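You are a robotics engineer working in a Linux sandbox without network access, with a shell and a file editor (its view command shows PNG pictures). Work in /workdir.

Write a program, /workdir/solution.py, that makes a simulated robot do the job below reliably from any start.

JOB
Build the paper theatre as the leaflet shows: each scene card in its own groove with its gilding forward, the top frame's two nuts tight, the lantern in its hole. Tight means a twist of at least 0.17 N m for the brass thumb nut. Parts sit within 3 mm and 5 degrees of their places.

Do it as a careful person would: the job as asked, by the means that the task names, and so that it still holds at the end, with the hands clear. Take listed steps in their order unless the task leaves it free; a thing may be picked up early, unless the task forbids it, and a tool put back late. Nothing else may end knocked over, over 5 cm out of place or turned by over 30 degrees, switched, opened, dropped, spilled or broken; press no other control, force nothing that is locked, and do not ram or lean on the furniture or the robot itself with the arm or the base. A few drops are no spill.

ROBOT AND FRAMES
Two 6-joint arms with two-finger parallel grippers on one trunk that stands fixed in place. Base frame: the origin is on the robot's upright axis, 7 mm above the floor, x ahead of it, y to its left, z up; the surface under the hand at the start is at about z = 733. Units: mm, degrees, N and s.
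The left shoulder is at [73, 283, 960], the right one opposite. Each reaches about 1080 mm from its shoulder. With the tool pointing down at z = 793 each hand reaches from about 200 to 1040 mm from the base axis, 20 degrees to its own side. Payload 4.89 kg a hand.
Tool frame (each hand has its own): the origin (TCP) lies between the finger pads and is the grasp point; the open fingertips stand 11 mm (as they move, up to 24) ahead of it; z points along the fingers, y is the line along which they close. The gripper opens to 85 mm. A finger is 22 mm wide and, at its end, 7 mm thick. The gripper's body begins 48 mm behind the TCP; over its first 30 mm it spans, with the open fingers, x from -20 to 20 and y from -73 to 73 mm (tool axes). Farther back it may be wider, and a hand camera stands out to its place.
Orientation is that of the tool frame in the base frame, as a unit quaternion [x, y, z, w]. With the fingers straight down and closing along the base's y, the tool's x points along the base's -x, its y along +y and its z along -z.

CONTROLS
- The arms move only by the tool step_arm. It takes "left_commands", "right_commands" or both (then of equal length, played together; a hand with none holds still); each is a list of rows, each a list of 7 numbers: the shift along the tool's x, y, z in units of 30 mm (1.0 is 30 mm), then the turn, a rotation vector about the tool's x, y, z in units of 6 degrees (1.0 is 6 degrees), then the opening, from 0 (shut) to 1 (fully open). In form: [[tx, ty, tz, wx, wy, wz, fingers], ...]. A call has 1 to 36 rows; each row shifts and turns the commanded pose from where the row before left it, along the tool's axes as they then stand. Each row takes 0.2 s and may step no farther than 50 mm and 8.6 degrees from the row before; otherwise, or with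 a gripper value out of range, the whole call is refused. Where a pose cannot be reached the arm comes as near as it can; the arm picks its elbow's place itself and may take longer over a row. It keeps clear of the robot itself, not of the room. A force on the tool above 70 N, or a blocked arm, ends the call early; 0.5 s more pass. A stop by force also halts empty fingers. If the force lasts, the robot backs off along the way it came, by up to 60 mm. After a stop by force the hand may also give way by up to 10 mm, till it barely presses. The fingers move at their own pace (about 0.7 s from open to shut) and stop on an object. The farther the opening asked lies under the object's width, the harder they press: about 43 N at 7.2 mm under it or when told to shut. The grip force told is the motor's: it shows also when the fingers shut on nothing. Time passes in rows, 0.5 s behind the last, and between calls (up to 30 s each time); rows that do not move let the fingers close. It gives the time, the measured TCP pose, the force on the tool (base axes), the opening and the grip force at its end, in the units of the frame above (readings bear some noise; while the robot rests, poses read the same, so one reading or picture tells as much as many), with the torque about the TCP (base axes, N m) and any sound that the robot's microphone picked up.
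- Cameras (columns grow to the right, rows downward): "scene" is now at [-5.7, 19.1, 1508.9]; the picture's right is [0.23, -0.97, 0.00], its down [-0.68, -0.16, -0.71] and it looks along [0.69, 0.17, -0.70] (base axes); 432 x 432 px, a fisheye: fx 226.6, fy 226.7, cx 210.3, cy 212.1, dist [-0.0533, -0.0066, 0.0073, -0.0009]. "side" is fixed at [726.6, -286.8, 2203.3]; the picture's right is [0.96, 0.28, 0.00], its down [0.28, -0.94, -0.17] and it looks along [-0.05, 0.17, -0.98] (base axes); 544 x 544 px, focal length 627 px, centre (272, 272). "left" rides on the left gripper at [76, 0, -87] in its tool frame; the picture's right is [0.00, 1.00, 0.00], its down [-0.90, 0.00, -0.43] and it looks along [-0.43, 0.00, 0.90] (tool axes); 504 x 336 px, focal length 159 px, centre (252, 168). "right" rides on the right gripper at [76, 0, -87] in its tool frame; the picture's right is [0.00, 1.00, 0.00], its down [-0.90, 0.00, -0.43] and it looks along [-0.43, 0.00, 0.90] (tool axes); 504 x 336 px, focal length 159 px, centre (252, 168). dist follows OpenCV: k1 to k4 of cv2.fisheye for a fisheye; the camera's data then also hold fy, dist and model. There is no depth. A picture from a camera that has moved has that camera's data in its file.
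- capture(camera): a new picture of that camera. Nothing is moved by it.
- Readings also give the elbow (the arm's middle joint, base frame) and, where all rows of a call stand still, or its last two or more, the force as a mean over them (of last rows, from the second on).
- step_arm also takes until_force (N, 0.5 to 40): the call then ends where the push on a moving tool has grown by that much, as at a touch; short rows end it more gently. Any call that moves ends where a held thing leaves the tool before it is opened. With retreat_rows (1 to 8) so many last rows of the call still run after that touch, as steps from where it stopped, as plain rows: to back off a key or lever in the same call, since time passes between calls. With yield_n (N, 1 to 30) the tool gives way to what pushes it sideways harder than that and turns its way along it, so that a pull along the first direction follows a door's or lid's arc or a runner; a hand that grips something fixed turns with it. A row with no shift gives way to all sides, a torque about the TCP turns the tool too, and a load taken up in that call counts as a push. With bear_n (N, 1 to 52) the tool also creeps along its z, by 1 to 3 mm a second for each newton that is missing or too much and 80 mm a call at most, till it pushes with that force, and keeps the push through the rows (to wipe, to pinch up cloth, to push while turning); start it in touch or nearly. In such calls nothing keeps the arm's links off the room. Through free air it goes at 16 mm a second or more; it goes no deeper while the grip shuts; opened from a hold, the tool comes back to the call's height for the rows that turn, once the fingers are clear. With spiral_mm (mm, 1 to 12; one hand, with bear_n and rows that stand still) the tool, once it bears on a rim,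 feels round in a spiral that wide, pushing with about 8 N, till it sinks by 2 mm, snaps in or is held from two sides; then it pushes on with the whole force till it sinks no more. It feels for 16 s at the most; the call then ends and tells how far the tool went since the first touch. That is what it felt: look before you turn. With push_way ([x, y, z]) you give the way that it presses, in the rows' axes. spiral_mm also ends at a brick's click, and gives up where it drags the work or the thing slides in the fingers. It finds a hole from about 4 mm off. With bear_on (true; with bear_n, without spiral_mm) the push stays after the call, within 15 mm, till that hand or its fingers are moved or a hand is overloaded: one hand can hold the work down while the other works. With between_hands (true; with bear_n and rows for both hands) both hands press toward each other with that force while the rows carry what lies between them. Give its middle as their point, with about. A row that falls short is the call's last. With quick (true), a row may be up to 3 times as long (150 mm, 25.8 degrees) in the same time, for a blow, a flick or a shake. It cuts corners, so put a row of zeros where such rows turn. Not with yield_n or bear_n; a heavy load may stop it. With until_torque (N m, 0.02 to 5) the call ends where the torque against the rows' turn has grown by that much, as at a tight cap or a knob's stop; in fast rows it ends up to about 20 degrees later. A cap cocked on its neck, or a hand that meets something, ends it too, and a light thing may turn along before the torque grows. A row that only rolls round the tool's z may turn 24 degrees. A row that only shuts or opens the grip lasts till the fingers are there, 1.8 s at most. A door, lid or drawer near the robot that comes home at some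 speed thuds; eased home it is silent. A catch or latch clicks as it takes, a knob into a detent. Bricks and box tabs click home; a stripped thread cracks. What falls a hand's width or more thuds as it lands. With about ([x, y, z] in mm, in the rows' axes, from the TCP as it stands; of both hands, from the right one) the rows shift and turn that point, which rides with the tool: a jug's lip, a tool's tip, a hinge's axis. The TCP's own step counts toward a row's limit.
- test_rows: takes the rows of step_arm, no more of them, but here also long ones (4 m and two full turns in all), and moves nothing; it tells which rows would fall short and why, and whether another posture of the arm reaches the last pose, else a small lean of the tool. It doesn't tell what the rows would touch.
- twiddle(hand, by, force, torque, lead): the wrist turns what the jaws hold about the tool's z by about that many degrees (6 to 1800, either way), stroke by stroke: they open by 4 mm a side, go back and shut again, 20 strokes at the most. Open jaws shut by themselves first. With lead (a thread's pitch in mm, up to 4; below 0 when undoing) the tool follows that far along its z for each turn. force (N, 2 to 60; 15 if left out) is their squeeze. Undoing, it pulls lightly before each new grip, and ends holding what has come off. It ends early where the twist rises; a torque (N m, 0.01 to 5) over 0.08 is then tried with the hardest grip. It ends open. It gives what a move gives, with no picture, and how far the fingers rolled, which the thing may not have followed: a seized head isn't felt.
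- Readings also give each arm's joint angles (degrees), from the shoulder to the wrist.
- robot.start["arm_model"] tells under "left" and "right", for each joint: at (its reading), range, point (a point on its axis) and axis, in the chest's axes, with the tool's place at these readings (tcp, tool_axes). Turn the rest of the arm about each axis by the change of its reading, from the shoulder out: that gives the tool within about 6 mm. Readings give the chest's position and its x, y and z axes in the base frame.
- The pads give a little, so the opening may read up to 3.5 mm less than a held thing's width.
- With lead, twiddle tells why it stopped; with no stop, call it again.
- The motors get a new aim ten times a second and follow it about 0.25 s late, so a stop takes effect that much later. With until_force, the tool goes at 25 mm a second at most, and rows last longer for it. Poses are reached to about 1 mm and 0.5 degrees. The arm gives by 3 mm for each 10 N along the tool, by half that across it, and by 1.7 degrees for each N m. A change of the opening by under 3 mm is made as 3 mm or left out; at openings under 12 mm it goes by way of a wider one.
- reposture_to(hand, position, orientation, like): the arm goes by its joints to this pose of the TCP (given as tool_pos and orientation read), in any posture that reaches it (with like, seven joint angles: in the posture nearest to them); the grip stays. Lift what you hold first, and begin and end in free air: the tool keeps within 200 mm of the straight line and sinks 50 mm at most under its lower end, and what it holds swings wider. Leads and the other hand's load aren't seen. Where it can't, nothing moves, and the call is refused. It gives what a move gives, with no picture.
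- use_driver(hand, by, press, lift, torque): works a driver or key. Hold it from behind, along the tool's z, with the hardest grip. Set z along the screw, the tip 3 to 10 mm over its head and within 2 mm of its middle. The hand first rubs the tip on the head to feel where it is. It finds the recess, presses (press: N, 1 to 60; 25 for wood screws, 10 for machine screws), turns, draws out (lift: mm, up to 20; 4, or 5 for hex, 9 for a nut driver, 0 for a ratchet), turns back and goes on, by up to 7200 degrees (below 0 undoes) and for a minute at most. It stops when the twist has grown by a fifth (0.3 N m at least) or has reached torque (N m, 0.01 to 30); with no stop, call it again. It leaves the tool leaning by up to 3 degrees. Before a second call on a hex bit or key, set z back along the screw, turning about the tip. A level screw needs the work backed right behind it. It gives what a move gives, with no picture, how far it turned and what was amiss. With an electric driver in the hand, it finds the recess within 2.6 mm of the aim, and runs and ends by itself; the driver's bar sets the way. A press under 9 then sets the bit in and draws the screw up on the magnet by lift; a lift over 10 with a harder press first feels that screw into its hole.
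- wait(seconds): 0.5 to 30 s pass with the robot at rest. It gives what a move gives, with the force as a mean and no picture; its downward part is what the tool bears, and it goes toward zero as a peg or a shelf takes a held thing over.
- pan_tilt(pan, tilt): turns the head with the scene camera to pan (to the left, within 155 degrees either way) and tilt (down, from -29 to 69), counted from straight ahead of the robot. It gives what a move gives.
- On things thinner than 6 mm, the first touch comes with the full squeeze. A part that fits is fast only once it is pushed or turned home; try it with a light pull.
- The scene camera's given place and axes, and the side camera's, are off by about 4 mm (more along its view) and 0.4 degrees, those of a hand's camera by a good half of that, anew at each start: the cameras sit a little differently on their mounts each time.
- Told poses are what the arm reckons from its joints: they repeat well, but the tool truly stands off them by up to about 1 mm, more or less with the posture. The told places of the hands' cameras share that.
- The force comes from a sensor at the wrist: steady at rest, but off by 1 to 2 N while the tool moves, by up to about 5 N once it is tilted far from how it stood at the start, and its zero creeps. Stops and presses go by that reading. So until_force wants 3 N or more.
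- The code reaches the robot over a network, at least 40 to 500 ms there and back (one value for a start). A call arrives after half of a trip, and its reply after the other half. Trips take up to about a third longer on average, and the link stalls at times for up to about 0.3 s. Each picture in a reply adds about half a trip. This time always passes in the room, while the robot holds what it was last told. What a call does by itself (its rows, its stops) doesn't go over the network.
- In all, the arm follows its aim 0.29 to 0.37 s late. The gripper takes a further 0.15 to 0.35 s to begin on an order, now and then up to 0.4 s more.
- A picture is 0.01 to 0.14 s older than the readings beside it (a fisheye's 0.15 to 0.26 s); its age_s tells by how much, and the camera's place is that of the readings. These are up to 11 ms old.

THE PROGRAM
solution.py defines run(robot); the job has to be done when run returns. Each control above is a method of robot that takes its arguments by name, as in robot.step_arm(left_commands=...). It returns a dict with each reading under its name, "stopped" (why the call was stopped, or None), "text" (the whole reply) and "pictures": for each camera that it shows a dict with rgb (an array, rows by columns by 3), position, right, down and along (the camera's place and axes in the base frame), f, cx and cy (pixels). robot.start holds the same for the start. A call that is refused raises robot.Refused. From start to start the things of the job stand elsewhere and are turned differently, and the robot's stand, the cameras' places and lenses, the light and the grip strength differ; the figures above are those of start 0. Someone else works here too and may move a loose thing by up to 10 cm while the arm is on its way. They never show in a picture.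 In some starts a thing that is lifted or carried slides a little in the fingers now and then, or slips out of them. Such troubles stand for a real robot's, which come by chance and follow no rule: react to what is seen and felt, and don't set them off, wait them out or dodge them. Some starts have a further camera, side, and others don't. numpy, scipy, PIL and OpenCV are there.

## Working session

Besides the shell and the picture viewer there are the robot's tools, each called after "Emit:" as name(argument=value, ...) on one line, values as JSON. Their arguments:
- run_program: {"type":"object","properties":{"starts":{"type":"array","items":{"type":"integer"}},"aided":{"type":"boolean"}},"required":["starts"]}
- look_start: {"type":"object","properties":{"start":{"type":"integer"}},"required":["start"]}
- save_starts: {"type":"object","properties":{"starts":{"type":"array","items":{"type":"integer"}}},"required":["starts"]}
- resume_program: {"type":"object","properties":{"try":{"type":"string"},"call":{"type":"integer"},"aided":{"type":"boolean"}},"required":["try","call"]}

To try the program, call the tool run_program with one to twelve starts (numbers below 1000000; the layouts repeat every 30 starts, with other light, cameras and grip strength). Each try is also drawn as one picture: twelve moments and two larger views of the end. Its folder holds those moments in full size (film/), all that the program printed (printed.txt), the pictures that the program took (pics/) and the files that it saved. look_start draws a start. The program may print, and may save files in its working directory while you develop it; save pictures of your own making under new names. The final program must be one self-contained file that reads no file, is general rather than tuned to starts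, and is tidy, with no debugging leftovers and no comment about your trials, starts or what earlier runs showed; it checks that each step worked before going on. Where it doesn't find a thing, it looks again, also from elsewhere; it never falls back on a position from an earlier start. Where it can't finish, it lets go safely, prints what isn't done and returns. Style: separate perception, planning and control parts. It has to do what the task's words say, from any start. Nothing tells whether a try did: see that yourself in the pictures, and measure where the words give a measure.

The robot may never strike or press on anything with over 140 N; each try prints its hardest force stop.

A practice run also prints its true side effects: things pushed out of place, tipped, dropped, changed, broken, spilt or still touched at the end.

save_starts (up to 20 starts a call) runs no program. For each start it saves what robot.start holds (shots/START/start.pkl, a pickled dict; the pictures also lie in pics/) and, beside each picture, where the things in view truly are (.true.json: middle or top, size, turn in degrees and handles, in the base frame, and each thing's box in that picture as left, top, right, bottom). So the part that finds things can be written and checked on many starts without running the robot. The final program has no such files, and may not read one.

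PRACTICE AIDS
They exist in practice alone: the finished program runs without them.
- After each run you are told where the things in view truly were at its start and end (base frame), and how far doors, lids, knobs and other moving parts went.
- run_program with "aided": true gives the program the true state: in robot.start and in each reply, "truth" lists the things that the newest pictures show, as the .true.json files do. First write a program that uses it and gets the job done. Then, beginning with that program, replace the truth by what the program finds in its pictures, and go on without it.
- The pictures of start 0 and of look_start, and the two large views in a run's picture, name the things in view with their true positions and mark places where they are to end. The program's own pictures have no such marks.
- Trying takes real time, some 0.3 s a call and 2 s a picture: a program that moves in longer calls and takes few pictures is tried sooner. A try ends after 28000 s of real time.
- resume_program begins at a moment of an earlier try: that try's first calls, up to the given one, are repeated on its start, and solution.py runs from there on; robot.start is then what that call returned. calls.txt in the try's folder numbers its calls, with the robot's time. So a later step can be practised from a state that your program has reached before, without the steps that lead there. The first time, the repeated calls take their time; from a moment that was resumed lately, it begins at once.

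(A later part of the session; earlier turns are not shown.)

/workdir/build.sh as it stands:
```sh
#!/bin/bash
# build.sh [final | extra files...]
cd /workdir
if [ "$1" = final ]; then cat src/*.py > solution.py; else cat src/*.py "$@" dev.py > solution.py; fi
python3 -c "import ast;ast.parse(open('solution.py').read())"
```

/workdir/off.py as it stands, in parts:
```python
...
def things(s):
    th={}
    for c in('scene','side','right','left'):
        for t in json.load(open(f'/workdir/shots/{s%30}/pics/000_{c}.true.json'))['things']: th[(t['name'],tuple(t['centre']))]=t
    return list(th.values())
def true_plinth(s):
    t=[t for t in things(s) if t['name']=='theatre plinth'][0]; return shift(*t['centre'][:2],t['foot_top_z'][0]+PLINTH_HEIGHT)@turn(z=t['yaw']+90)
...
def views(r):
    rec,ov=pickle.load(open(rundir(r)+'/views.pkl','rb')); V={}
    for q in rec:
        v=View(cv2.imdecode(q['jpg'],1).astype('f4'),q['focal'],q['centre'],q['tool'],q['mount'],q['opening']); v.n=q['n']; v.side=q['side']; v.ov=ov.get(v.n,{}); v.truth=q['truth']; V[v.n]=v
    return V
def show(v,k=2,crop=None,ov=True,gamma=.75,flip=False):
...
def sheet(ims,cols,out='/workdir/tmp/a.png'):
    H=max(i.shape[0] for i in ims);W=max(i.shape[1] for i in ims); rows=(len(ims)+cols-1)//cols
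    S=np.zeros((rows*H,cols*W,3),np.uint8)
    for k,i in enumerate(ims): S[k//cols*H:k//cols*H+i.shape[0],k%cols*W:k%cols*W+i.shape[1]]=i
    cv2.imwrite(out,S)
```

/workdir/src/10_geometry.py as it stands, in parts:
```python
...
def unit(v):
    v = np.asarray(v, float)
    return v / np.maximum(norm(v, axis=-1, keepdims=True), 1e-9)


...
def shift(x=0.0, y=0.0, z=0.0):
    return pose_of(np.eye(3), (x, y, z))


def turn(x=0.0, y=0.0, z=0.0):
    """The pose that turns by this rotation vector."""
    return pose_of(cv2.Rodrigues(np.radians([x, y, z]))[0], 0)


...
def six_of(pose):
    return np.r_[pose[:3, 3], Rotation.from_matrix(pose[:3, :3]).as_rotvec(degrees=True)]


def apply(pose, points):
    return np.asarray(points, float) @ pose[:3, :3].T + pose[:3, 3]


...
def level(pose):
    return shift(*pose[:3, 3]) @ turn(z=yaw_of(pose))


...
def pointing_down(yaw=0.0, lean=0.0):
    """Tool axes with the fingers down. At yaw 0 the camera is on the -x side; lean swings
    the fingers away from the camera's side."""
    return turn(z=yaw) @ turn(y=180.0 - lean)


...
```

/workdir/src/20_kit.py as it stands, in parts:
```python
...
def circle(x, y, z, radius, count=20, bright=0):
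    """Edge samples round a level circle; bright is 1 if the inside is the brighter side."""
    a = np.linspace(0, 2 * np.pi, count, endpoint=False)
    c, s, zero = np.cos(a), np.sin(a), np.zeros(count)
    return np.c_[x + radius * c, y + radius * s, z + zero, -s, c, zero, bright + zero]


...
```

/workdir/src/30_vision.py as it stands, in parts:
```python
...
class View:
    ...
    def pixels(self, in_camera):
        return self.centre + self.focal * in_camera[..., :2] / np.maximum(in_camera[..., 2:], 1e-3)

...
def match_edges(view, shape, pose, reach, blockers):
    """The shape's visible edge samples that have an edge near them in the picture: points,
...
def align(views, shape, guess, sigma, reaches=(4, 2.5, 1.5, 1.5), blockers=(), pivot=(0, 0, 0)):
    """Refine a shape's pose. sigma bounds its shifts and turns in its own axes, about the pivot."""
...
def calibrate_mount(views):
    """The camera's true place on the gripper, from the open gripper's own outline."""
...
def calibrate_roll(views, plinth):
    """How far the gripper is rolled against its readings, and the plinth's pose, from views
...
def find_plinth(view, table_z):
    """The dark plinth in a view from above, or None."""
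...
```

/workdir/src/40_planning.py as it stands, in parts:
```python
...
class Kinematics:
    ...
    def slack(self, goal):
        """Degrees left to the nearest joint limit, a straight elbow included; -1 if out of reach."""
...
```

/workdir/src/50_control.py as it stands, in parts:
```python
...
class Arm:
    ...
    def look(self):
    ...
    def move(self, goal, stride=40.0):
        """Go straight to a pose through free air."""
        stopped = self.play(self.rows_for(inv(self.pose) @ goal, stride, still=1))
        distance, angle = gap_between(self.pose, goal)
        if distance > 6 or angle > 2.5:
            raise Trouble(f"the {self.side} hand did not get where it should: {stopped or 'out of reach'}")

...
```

```bash
cd /workdir && cat > exp/e4.py <<'EOF'

def run(robot):
    rd = dict(robot.start); L, R = Arm(robot, rd, 'left'), Arm(robot, rd, 'right')
    P = None
    for a in (R, L):
        v = a.look(); a.mount = v.mount = calibrate_mount([v])
        if P is None: P = find_plinth(v, 735)
    P = level(P)
    def reach(a, g):
        while a.kinematics.slack(g) < 8: g = shift(*(15 * unit([60 - g[0, 3], a.sign * 420 - g[1, 3], 0]))) @ g
        return g
    L.move(shift(450, 520, 1050) @ pointing_down(0))
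    for a in (R, L):
        vs = []
        for x, y, z in ((20, 60, 190), (-10, 235, 150), (50, 235, 130), (150, 280, 190), (0, 430, 190), (-80, 100, 190)):
            a.move(reach(a, P @ shift(x, a.sign * y, z) @ pointing_down(0))); vs.append(a.look())
        a.move(shift(450, a.sign * 520, 1050) @ pointing_down(0))
EOF
./build.sh exp/e4.py
```

```text
(no output)
```

Emit:
run_program(starts=[2,8,11,14,16,21,26,29])

```text
start 2: the program ran to its end; ended at 47 s after 29 calls; force stops 0; side effects: none; picture: runs/010_start2/film.png
truly, at the start (base frame, mm): grooved wall middle [740.0, 140.0, 787.0], turned -176.0 degrees; grooved wall middle [731.0, -331.0, 787.0], turned -176.0 degrees; sky scene card middle [682.0, -334.0, 782.0], turned -86.0 degrees; hill scene card middle [653.0, 135.0, 782.0], turned -86.0 degrees; town scene card middle [573.0, 130.0, 782.0], turned -86.0 degrees; forest scene card middle [643.0, -337.0, 782.0], turned -86.0 degrees; fence scene card middle [691.0, 137.0, 782.0], turned -86.0 degrees; curtain scene card middle [604.0, -339.0, 782.0], turned -86.0 degrees; arch scene card middle [612.0, 132.0, 782.0], turned -86.0 degrees; top frame middle [871.0, -354.0, 738.0], turned -63.0 degrees; toy street lantern middle [680.0, -455.0, 772.0], turned -86.0 degrees; brass thumb nut middle [583.0, -76.0, 741.0], turned -114.0 degrees; brass thumb nut middle [531.0, 218.0, 741.0], turned 111.0 degrees; theatre plinth middle [718.0, -97.0, 798.0], turned -86.0 degrees
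truly, at the end (base frame, mm): grooved wall middle [740.0, 140.0, 787.0], turned -176.0 degrees; grooved wall middle [731.0, -331.0, 787.0], turned -176.0 degrees; sky scene card middle [682.0, -334.0, 782.0], turned -86.0 degrees; hill scene card middle [653.0, 135.0, 782.0], turned -86.0 degrees; town scene card middle [573.0, 130.0, 782.0], turned -86.0 degrees; forest scene card middle [643.0, -337.0, 782.0], turned -86.0 degrees; fence scene card middle [691.0, 137.0, 782.0], turned -86.0 degrees; curtain scene card middle [604.0, -339.0, 782.0], turned -86.0 degrees; arch scene card middle [612.0, 132.0, 782.0], turned -86.0 degrees; top frame middle [871.0, -354.0, 738.0], turned -63.0 degrees; toy street lantern middle [680.0, -455.0, 772.0], turned -86.0 degrees; brass thumb nut middle [583.0, -76.0, 741.0], turned -114.0 degrees; brass thumb nut middle [531.0, 218.0, 741.0], turned 111.0 degrees

start 8: the program ran to its end; ended at 52 s after 29 calls; force stops 0; side effects: none; picture: runs/010_start8/film.png
truly, at the start (base frame, mm): grooved wall middle [687.0, 118.0, 788.0], turned -179.0 degrees; grooved wall middle [655.0, -352.0, 788.0], turned -179.0 degrees; sky scene card middle [606.0, -353.0, 783.0], turned -89.0 degrees; hill scene card middle [599.0, 117.0, 783.0], turned -89.0 degrees; town scene card middle [519.0, 115.0, 783.0], turned -89.0 degrees; forest scene card middle [567.0, -354.0, 783.0], turned -89.0 degrees; fence scene card middle [638.0, 117.0, 783.0], turned -89.0 degrees; curtain scene card middle [528.0, -355.0, 783.0], turned -89.0 degrees; arch scene card middle [558.0, 116.0, 783.0], turned -89.0 degrees; top frame middle [754.0, -424.0, 740.0], turned -87.0 degrees; toy street lantern middle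 [599.0, -473.0, 774.0], turned -89.0 degrees; brass thumb nut middle [468.0, 171.0, 742.0], turned 84.0 degrees; brass thumb nut middle [547.0, 233.0, 742.0], turned 7.0 degrees; theatre plinth middle [653.0, -117.0, 799.0], turned -89.0 degrees; leaflet middle [926.0, -11.0, 868.0], turned -72.0 degrees
truly, at the end (base frame, mm): grooved wall middle [687.0, 118.0, 788.0], turned -179.0 degrees; grooved wall middle [655.0, -352.0, 788.0], turned -179.0 degrees; sky scene card middle [606.0, -353.0, 783.0], turned -89.0 degrees; hill scene card middle [599.0, 117.0, 783.0], turned -89.0 degrees; town scene card middle [519.0, 115.0, 783.0], turned -89.0 degrees; forest scene card middle [567.0, -354.0, 783.0], turned -89.0 degrees; fence scene card middle [638.0, 117.0, 783.0], turned -89.0 degrees; curtain scene card middle [528.0, -355.0, 783.0], turned -89.0 degrees; arch scene card middle [558.0, 116.0, 783.0], turned -89.0 degrees; top frame middle [754.0, -424.0, 740.0], turned -87.0 degrees; toy street lantern middle [599.0, -473.0, 774.0], turned -89.0 degrees; brass thumb nut middle [468.0, 171.0, 742.0], turned 84.0 degrees; brass thumb nut middle [547.0, 233.0, 742.0], turned 7.0 degrees

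start 11: the program ran to its end; ended at 44 s after 29 calls; force stops 0; side effects: none; picture: runs/010_start11/film.png
truly, at the start (base frame, mm): grooved wall middle [811.0, 52.0, 803.0], turned 174.0 degrees; grooved wall middle [721.0, -411.0, 803.0], turned 174.0 degrees; sky scene card middle [672.0, -406.0, 798.0], turned -96.0 degrees; hill scene card middle [724.0, 61.0, 798.0], turned -96.0 degrees; town scene card middle [644.0, 70.0, 798.0], turned -96.0 degrees; forest scene card middle [634.0, -402.0, 798.0], turned -96.0 degrees; fence scene card middle [762.0, 57.0, 798.0], turned -96.0 degrees; curtain scene card middle [595.0, -398.0, 798.0], turned -96.0 degrees; arch scene card middle [683.0, 65.0, 798.0], turned -96.0 degrees; top frame middle [810.0, -453.0, 754.0], turned -97.0 degrees; toy street lantern middle [651.0, -525.0, 788.0], turned -96.0 degrees; brass thumb nut middle [817.0, 225.0, 757.0], turned 171.0 degrees; brass thumb nut middle [947.0, 105.0, 757.0], turned -84.0 degrees; theatre plinth middle [748.0, -178.0, 814.0], turned -96.0 degrees
truly, at the end (base frame, mm): grooved wall middle [811.0, 52.0, 803.0], turned 174.0 degrees; grooved wall middle [721.0, -411.0, 803.0], turned 174.0 degrees; sky scene card middle [672.0, -406.0, 798.0], turned -96.0 degrees; hill scene card middle [724.0, 61.0, 798.0], turned -96.0 degrees; town scene card middle [644.0, 70.0, 798.0], turned -96.0 degrees; forest scene card middle [634.0, -402.0, 798.0], turned -96.0 degrees; fence scene card middle [762.0, 57.0, 798.0], turned -96.0 degrees; curtain scene card middle [595.0, -398.0, 798.0], turned -96.0 degrees; arch scene card middle [683.0, 65.0, 798.0], turned -96.0 degrees; top frame middle [810.0, -453.0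, 754.0], turned -97.0 degrees; toy street lantern middle [651.0, -525.0, 788.0], turned -96.0 degrees; brass thumb nut middle [817.0, 225.0, 757.0], turned 171.0 degrees; brass thumb nut middle [947.0, 105.0, 757.0], turned -84.0 degrees

start 14: the program ran to its end; ended at 38 s after 29 calls; force stops 0; side effects: none; picture: runs/010_start14/film.png
truly, at the start (base frame, mm): grooved wall middle [797.0, 3.0, 787.0], turned 174.0 degrees; grooved wall middle [707.0, -460.0, 787.0], turned 174.0 degrees; sky scene card middle [658.0, -455.0, 782.0], turned -96.0 degrees; hill scene card middle [709.0, 12.0, 782.0], turned -96.0 degrees; town scene card middle [630.0, 21.0, 782.0], turned -96.0 degrees; forest scene card middle [620.0, -451.0, 782.0], turned -96.0 degrees; fence scene card middle [748.0, 8.0, 782.0], turned -96.0 degrees; curtain scene card middle [581.0, -447.0, 782.0], turned -96.0 degrees; arch scene card middle [668.0, 17.0, 782.0], turned -96.0 degrees; top frame middle [917.0, -533.0, 738.0], turned -105.0 degrees; toy street lantern middle [637.0, -573.0, 772.0], turned -96.0 degrees; brass thumb nut middle [891.0, 58.0, 741.0], turned 117.0 degrees; brass thumb nut middle [580.0, -197.0, 741.0], turned 99.0 degrees; theatre plinth middle [734.0, -227.0, 798.0], turned -96.0 degrees
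truly, at the end (base frame, mm): grooved wall middle [797.0, 3.0, 787.0], turned 174.0 degrees; grooved wall middle [707.0, -460.0, 787.0], turned 174.0 degrees; sky scene card middle [658.0, -455.0, 782.0], turned -96.0 degrees; hill scene card middle [709.0, 12.0, 782.0], turned -96.0 degrees; town scene card middle [630.0, 21.0, 782.0], turned -96.0 degrees; forest scene card middle [620.0, -451.0, 782.0], turned -96.0 degrees; fence scene card middle [748.0, 8.0, 782.0], turned -96.0 degrees; curtain scene card middle [581.0, -447.0, 782.0], turned -96.0 degrees; arch scene card middle [668.0, 17.0, 782.0], turned -96.0 degrees; top frame middle [917.0, -533.0, 738.0], turned -105.0 degrees; toy street lantern middle [637.0, -573.0, 772.0], turned -96.0 degrees; brass thumb nut middle [891.0, 58.0, 741.0], turned 117.0 degrees; brass thumb nut middle [580.0, -197.0, 741.0], turned 99.0 degrees

start 16: the program ran to its end; ended at 45 s after 29 calls; force stops 0; side effects: none; picture: runs/010_start16/film.png
truly, at the start (base frame, mm): grooved wall middle [768.0, 223.0, 797.0], turned 180.0 degrees; grooved wall middle [727.0, -247.0, 797.0], turned 180.0 degrees; sky scene card middle [678.0, -247.0, 792.0], turned -90.0 degrees; hill scene card middle [680.0, 223.0, 792.0], turned -90.0 degrees; town scene card middle [600.0, 223.0, 792.0], turned -90.0 degrees; forest scene card middle [639.0, -247.0, 792.0], turned -90.0 degrees; fence scene card middle [718.0, 223.0, 792.0], turned -90.0 degrees; curtain scene card middle [600.0, -247.0, 792.0], turned -90.0 degrees; arch scene card middle [638.0, 223.0, 792.0], turned -90.0 degrees; top frame middle [852.0, -289.0, 748.0], turned -67.0 degrees; toy street lantern middle [669.0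, -367.0, 782.0], turned -90.0 degrees; brass thumb nut middle [755.0, 419.0, 751.0], turned -17.0 degrees; brass thumb nut middle [890.0, 53.0, 751.0], turned -135.0 degrees; theatre plinth middle [729.0, -12.0, 808.0], turned -90.0 degrees
truly, at the end (base frame, mm): grooved wall middle [768.0, 223.0, 797.0], turned 180.0 degrees; grooved wall middle [727.0, -247.0, 797.0], turned 180.0 degrees; sky scene card middle [678.0, -247.0, 792.0], turned -90.0 degrees; hill scene card middle [680.0, 223.0, 792.0], turned -90.0 degrees; town scene card middle [600.0, 223.0, 792.0], turned -90.0 degrees; forest scene card middle [639.0, -247.0, 792.0], turned -90.0 degrees; fence scene card middle [718.0, 223.0, 792.0], turned -90.0 degrees; curtain scene card middle [600.0, -247.0, 792.0], turned -90.0 degrees; arch scene card middle [638.0, 223.0, 792.0], turned -90.0 degrees; top frame middle [852.0, -289.0, 748.0], turned -67.0 degrees; toy street lantern middle [669.0, -367.0, 782.0], turned -90.0 degrees; brass thumb nut middle [755.0, 419.0, 751.0], turned -17.0 degrees; brass thumb nut middle [890.0, 53.0, 751.0], turned -135.0 degrees

start 21: the program ran to its end; ended at 50 s after 29 calls; force stops 0; side effects: none; picture: runs/010_start21/film.png
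truly, at the start (base frame, mm): grooved wall middle [813.0, 105.0, 795.0], turned 175.0 degrees; grooved wall middle [734.0, -360.0, 795.0], turned 175.0 degrees; sky scene card middle [685.0, -356.0, 790.0], turned -95.0 degrees; hill scene card middle [726.0, 113.0, 790.0], turned -95.0 degrees; town scene card middle [646.0, 119.0, 790.0], turned -95.0 degrees; forest scene card middle [646.0, -352.0, 790.0], turned -95.0 degrees; fence scene card middle [765.0, 109.0, 790.0], turned -95.0 degrees; curtain scene card middle [608.0, -349.0, 790.0], turned -95.0 degrees; arch scene card middle [685.0, 116.0, 790.0], turned -95.0 degrees; top frame middle [840.0, -475.0, 747.0], turned -92.0 degrees; toy street lantern middle [666.0, -475.0, 781.0], turned -95.0 degrees; brass thumb nut middle [670.0, 277.0, 749.0], turned 128.0 degrees; brass thumb nut middle [940.0, 198.0, 749.0], turned 23.0 degrees; theatre plinth middle [756.0, -126.0, 806.0], turned -95.0 degrees
truly, at the end (base frame, mm): grooved wall middle [813.0, 105.0, 795.0], turned 175.0 degrees; grooved wall middle [734.0, -360.0, 795.0], turned 175.0 degrees; sky scene card middle [685.0, -356.0, 790.0], turned -95.0 degrees; hill scene card middle [726.0, 113.0, 790.0], turned -95.0 degrees; town scene card middle [646.0, 119.0, 790.0], turned -95.0 degrees; forest scene card middle [646.0, -352.0, 790.0], turned -95.0 degrees; fence scene card middle [765.0, 109.0, 790.0], turned -95.0 degrees; curtain scene card middle [608.0, -349.0, 790.0], turned -95.0 degrees; arch scene card middle [685.0, 116.0, 790.0], turned -95.0 degrees; top frame middle [840.0, -475.0, 747.0], turned -92.0 degrees; toy street lantern middle [666.0, -475.0, 781.0], turned -95.0 degrees; brass thumb nut middle [670.0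, 277.0, 749.0], turned 128.0 degrees; brass thumb nut middle [940.0, 198.0, 749.0], turned 23.0 degrees

start 26: the program ran to its end; ended at 40 s after 29 calls; force stops 0; side effects: none; picture: runs/010_start26/film.png
truly, at the start (base frame, mm): grooved wall middle [736.0, 304.0, 795.0], turned -174.0 degrees; grooved wall middle [749.0, -168.0, 795.0], turned -174.0 degrees; sky scene card middle [700.0, -174.0, 790.0], turned -84.0 degrees; hill scene card middle [649.0, 294.0, 790.0], turned -84.0 degrees; town scene card middle [569.0, 285.0, 790.0], turned -84.0 degrees; forest scene card middle [662.0, -178.0, 790.0], turned -84.0 degrees; fence scene card middle [687.0, 298.0, 790.0], turned -84.0 degrees; curtain scene card middle [623.0, -182.0, 790.0], turned -84.0 degrees; arch scene card middle [608.0, 289.0, 790.0], turned -84.0 degrees; top frame middle [935.0, -180.0, 746.0], turned 46.0 degrees; toy street lantern middle [705.0, -294.0, 780.0], turned -84.0 degrees; brass thumb nut middle [818.0, 477.0, 749.0], turned -85.0 degrees; brass thumb nut middle [581.0, 396.0, 749.0], turned -65.0 degrees; theatre plinth middle [725.0, 66.0, 806.0], turned -84.0 degrees
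truly, at the end (base frame, mm): grooved wall middle [736.0, 304.0, 795.0], turned -174.0 degrees; grooved wall middle [749.0, -168.0, 795.0], turned -174.0 degrees; sky scene card middle [700.0, -174.0, 790.0], turned -84.0 degrees; hill scene card middle [649.0, 294.0, 790.0], turned -84.0 degrees; town scene card middle [569.0, 285.0, 790.0], turned -84.0 degrees; forest scene card middle [662.0, -178.0, 790.0], turned -84.0 degrees; fence scene card middle [687.0, 298.0, 790.0], turned -84.0 degrees; curtain scene card middle [623.0, -182.0, 790.0], turned -84.0 degrees; arch scene card middle [608.0, 289.0, 790.0], turned -84.0 degrees; top frame middle [935.0, -180.0, 746.0], turned 46.0 degrees; toy street lantern middle [705.0, -294.0, 780.0], turned -84.0 degrees; brass thumb nut middle [818.0, 477.0, 749.0], turned -85.0 degrees; brass thumb nut middle [581.0, 396.0, 749.0], turned -65.0 degrees

start 29: the program ran to its end; ended at 37 s after 29 calls; force stops 0; side effects: none; picture: runs/010_start29/film.png
truly, at the start (base frame, mm): grooved wall middle [786.0, 111.0, 785.0], turned -178.0 degrees; grooved wall middle [761.0, -360.0, 785.0], turned -178.0 degrees; sky scene card middle [712.0, -361.0, 780.0], turned -88.0 degrees; hill scene card middle [698.0, 109.0, 780.0], turned -88.0 degrees; town scene card middle [619.0, 106.0, 780.0], turned -88.0 degrees; forest scene card middle [673.0, -362.0, 780.0], turned -88.0 degrees; fence scene card middle [737.0, 110.0, 780.0], turned -88.0 degrees; curtain scene card middle [635.0, -364.0, 780.0], turned -88.0 degrees; arch scene card middle [657.0, 107.0, 780.0], turned -88.0 degrees; top frame middle [960.0, -451.0, 736.0], turned -145.0 degrees; toy street lantern middle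 [707.0, -481.0, 770.0], turned -88.0 degrees; brass thumb nut middle [764.0, 236.0, 739.0], turned 0.0 degrees; brass thumb nut middle [578.0, 63.0, 739.0], turned -48.0 degrees; theatre plinth middle [756.0, -125.0, 796.0], turned -88.0 degrees
truly, at the end (base frame, mm): grooved wall middle [786.0, 111.0, 785.0], turned -178.0 degrees; grooved wall middle [761.0, -360.0, 785.0], turned -178.0 degrees; sky scene card middle [712.0, -361.0, 780.0], turned -88.0 degrees; hill scene card middle [698.0, 109.0, 780.0], turned -88.0 degrees; town scene card middle [619.0, 106.0, 780.0], turned -88.0 degrees; forest scene card middle [673.0, -362.0, 780.0], turned -88.0 degrees; fence scene card middle [737.0, 110.0, 780.0], turned -88.0 degrees; curtain scene card middle [635.0, -364.0, 780.0], turned -88.0 degrees; arch scene card middle [657.0, 107.0, 780.0], turned -88.0 degrees; top frame middle [960.0, -451.0, 736.0], turned -145.0 degrees; toy street lantern middle [707.0, -481.0, 770.0], turned -88.0 degrees; brass thumb nut middle [764.0, 236.0, 739.0], turned 0.0 degrees; brass thumb nut middle [578.0, 63.0, 739.0], turned -48.0 degrees
```

```bash
cd /workdir && cat >> off.py <<'EOF'

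def crop_at(v,p,half=30,k=6,ov=False):
    u=v.pixels(apply(inv(v.camera),p)); x,y=int(np.clip(u[0]-half,0,504-2*half)),int(np.clip(u[1]-half,0,336-2*half))
    return show(v,k,(x,y,x+2*half,y+2*half),ov=ov)
def startno(d): return int(d.split('start')[-1])
EOF
python3 -c "
from off import *
ims=[]
for d in sorted(glob.glob('runs/010_*')):
    s=startno(d); V=views(os.path.basename(d)); t=[t for t in things(s) if 'lantern' in t['name']][0]
    vs=[v for v in V.values() if v.side=='right']
    for v in (vs[2],vs[3],vs[5]): ims.append(crop_at(v,np.array(t['centre'],float),26,5))
sheet(ims,6)
"
```

```text
(no output)
```

View /workdir/tmp/a.png

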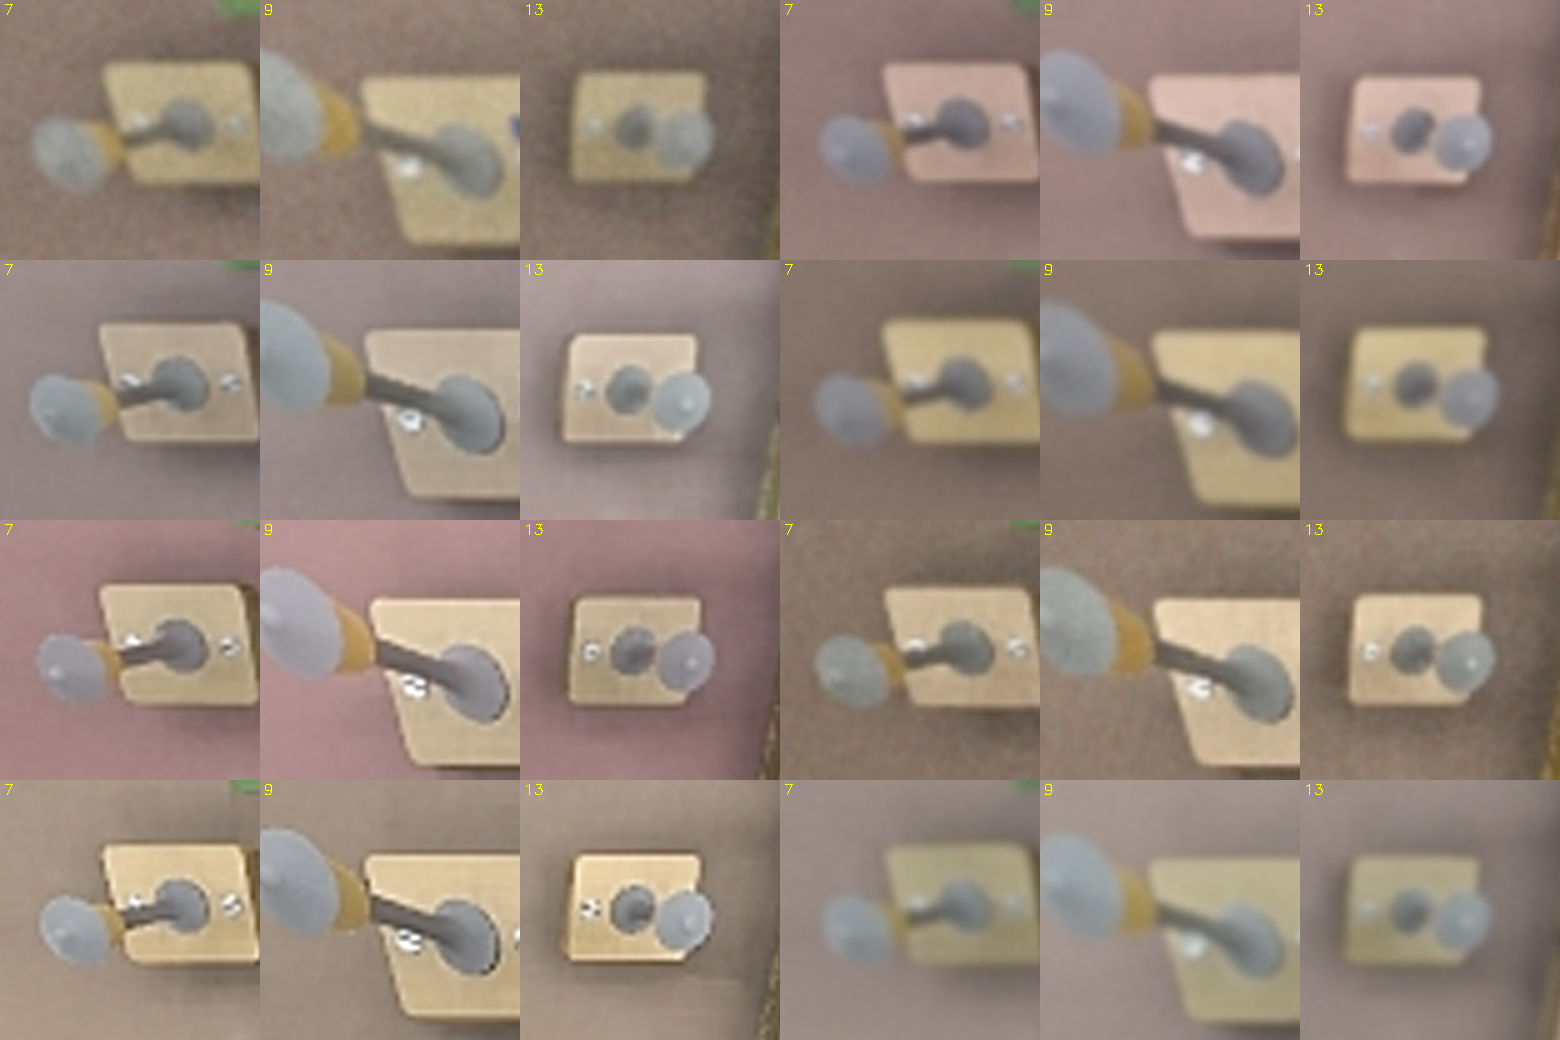

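```bash
cd /workdir && cat >> off.py <<'EOF'
def surveyed(d):
    """views with calibrated mounts and rolls, and the plinth"""
    V=views(os.path.basename(d)); s=startno(d); P=true_plinth(s); out={}
    for h in('right','left'):
        vs=[v for v in V.values() if v.side==h]; m=calibrate_mount(vs[1:4])
        for v in vs: v.mount=m
        P=find_plinth(vs[1],735)
        r,P=calibrate_roll(vs[1:],P)
        for v in vs: v.tool=v.tool@turn(z=r)
        out[h]=(vs,level(P))
    return out
EOF
cat > t1.py <<'EOF'
from off import *
for d in sorted(glob.glob('runs/010_*')):
    s=startno(d); S=surveyed(d); vs,P=S['right']
    class C:
        boxes=[]
        def __init__(s,r): s.r=r
        def edges(s,eye): return circle(0,0,0,s.r,16)
    o=[]
    for z,rs in((47,(6.5,7,7.5,8)),(-6,(6.5,7,7.5,8))):
        best=None
        for r in rs:
            f=align(vs[2:4]+vs[5:6],C(r),P@shift(-60.5,-355,z),(3,3,4,.01,.01,.01),(2.5,2,1.5,1.5))
            ms=np.concatenate([(lambda m:(v.pixels(apply(inv(v.camera)@f.pose,m[0]))*m[1]).sum(1)-m[2])(match_edges(v,C(r),f.pose,1.5,())) for v in vs[2:4]+vs[5:6]])
            e=np.median(abs(ms))
            if best is None or e<best[0]: best=(e,r,six_of(inv(P)@f.pose)[:3],f.support)
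        o.append(best)
    print(s,[(round(b[0],2),b[1],b[2],round(b[3],2)) for b in o])
    vs,P=S['left']
    for t in things(s):
        if 'nut' in t['name']:
            best=None
            for r in (11.5,12,12.5):
                g=shift(*t['centre'][:2],P[2,3]-4)
                f=align(vs[1:],C(r),g,(2,2,2,.01,.01,.01),(2.5,2,1.5,1.5)); print('   nut',r,round(f.support,2),f.count,f.values[:3],end='')
            print()
EOF
python3 t1.py
```

```text
11 [(np.float64(0.35), 7.5, array([ -59.05, -355.58,   48.07]), 0.62), (np.float64(0.38), 6.5, array([ -59.02, -355.89,   -6.54]), 0.62)]
   nut 11.5 0.74 71 [-0.36 -0.66 -1.75]   nut 12 0.9 86 [-0.2  -0.52 -1.47]   nut 12.5 0.85 82 [-0.02 -0.31 -1.61]
   nut 11.5 0.84 53 [-1.4  -0.62 -1.31]   nut 12 1.0 63 [-0.84 -0.29 -1.49]   nut 12.5 0.97 61 [-0.58 -0.21 -1.7 ]
14 [(np.float64(0.15), 7.5, array([ -59.9 , -354.87,   46.8 ]), 0.92), (np.float64(0.24), 7.5, array([ -59.87, -355.05,   -6.  ]), 0.9)]
   nut 11.5 0.58 36 [ 0.41 -0.68  0.39]   nut 12 0.77 48 [ 0.75 -0.26 -0.43]   nut 12.5 0.87 54 [ 0.86 -0.11 -1.1 ]
   nut 11.5 0.88 42 [ 0.33  0.36 -1.82]   nut 12 0.85 41 [ 0.57  0.28 -1.44]   nut 12.5 0.6 29 [ 1.15  0.13 -0.09]
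16 [(np.float64(0.13), 7.5, array([ -60.46, -355.33,   47.19]), 0.9), (np.float64(0.18), 7.5, array([ -60.51, -355.42,   -5.65]), 0.94)]
   nut 11.5 0.82 79 [-0.74 -0.44 -0.72]   nut 12 0.98 94 [-0.69 -0.29 -0.64]   nut 12.5 0.9 86 [-0.53 -0.03 -0.92]
   nut 11.5 0.75 54 [-1.11  0.01 -1.59]   nut 12 0.9 65 [-0.56 -0.08 -1.39]   nut 12.5 0.96 68 [-0.32 -0.05 -1.39]
2 [(np.float64(0.35), 7.5, array([ -59.92, -355.11,   47.19]), 0.79), (np.float64(0.21), 7, array([ -60.31, -355.27,   -5.78]), 0.79)]
   nut 11.5 0.94 45 [-1.03  1.24 -0.38]   nut 12 1.0 48 [-0.92  1.06 -0.98]   nut 12.5 0.71 34 [-0.58  0.79 -1.33]
   nut 11.5 0.75 39 [-0.5   1.05 -0.05]   nut 12 0.76 39 [-0.52  1.16 -0.63]   nut 12.5 0.67 34 [-0.14  1.24 -0.98]
21 [(np.float64(0.18), 7.5, array([ -59.7 , -355.53,   47.7 ]), 0.92), (np.float64(0.17), 7.5, array([ -59.72, -355.68,   -5.01]), 0.96)]
   nut 11.5 0.69 44 [-0.65  0.04 -1.24]   nut 12 0.88 56 [-0.54  0.05 -1.42]   nut 12.5 0.69 45 [-0.19 -0.27 -0.74]
   nut 11.5 0.81 42 [-0.61 -0.47 -1.03]   nut 12 0.9 45 [-0.23 -0.42 -1.02]   nut 12.5 0.96 48 [-0.12 -0.42 -0.99]
26 [(np.float64(0.2), 7.5, array([ -59.63, -355.43,   46.81]), 0.94), (np.float64(0.17), 7.5, array([ -59.55, -355.62,   -6.26]), 0.92)]
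   nut 11.5 0.73 47 [ 0.2   0.55 -1.14]   nut 12 0.94 60 [ 0.48  0.68 -0.88]   nut 12.5 0.94 60 [ 0.66  0.7  -0.82]
   nut 11.5 0.75 56 [ 0.55  0.28 -1.86]   nut 12 0.88 66 [ 0.52  0.42 -2.11]   nut 12.5 0.59 44 [ 0.33  0.27 -1.15]
29 [(np.float64(0.13), 7.5, array([ -59.85, -355.19,   46.62]), 0.96), (np.float64(0.16), 7.5, array([ -59.89, -355.16,   -5.95]), 0.96)]
   nut 11.5 0.77 74 [-0.46  0.34 -1.45]   nut 12 0.85 82 [-0.27  0.27 -1.03]   nut 12.5 0.82 79 [ 0.08  0.33 -0.9 ]
   nut 11.5 0.86 36 [-0.46  0.04 -1.55]   nut 12 0.98 42 [-0.69 -0.24 -1.64]   nut 12.5 0.78 32 [-1.09 -0.35 -1.26]
8 [(np.float64(0.19), 7.5, array([ -60.27, -355.04,   47.02]), 0.85), (np.float64(0.21), 6.5, array([ -59.88, -355.1 ,   -8.04]), 0.73)]
   nut 11.5 0.92 24 [ 0.16 -1.21 -1.48]   nut 12 1.0 26 [-0.01 -0.67 -2.1 ]   nut 12.5 0.85 22 [-0.27 -0.27 -1.25]
   nut 11.5 0.77 56 [ 0.73 -0.9  -1.85]   nut 12 0.81 59 [ 0.93 -0.79 -1.63]   nut 12.5 0.62 45 [ 1.2  -0.78 -0.69]
```

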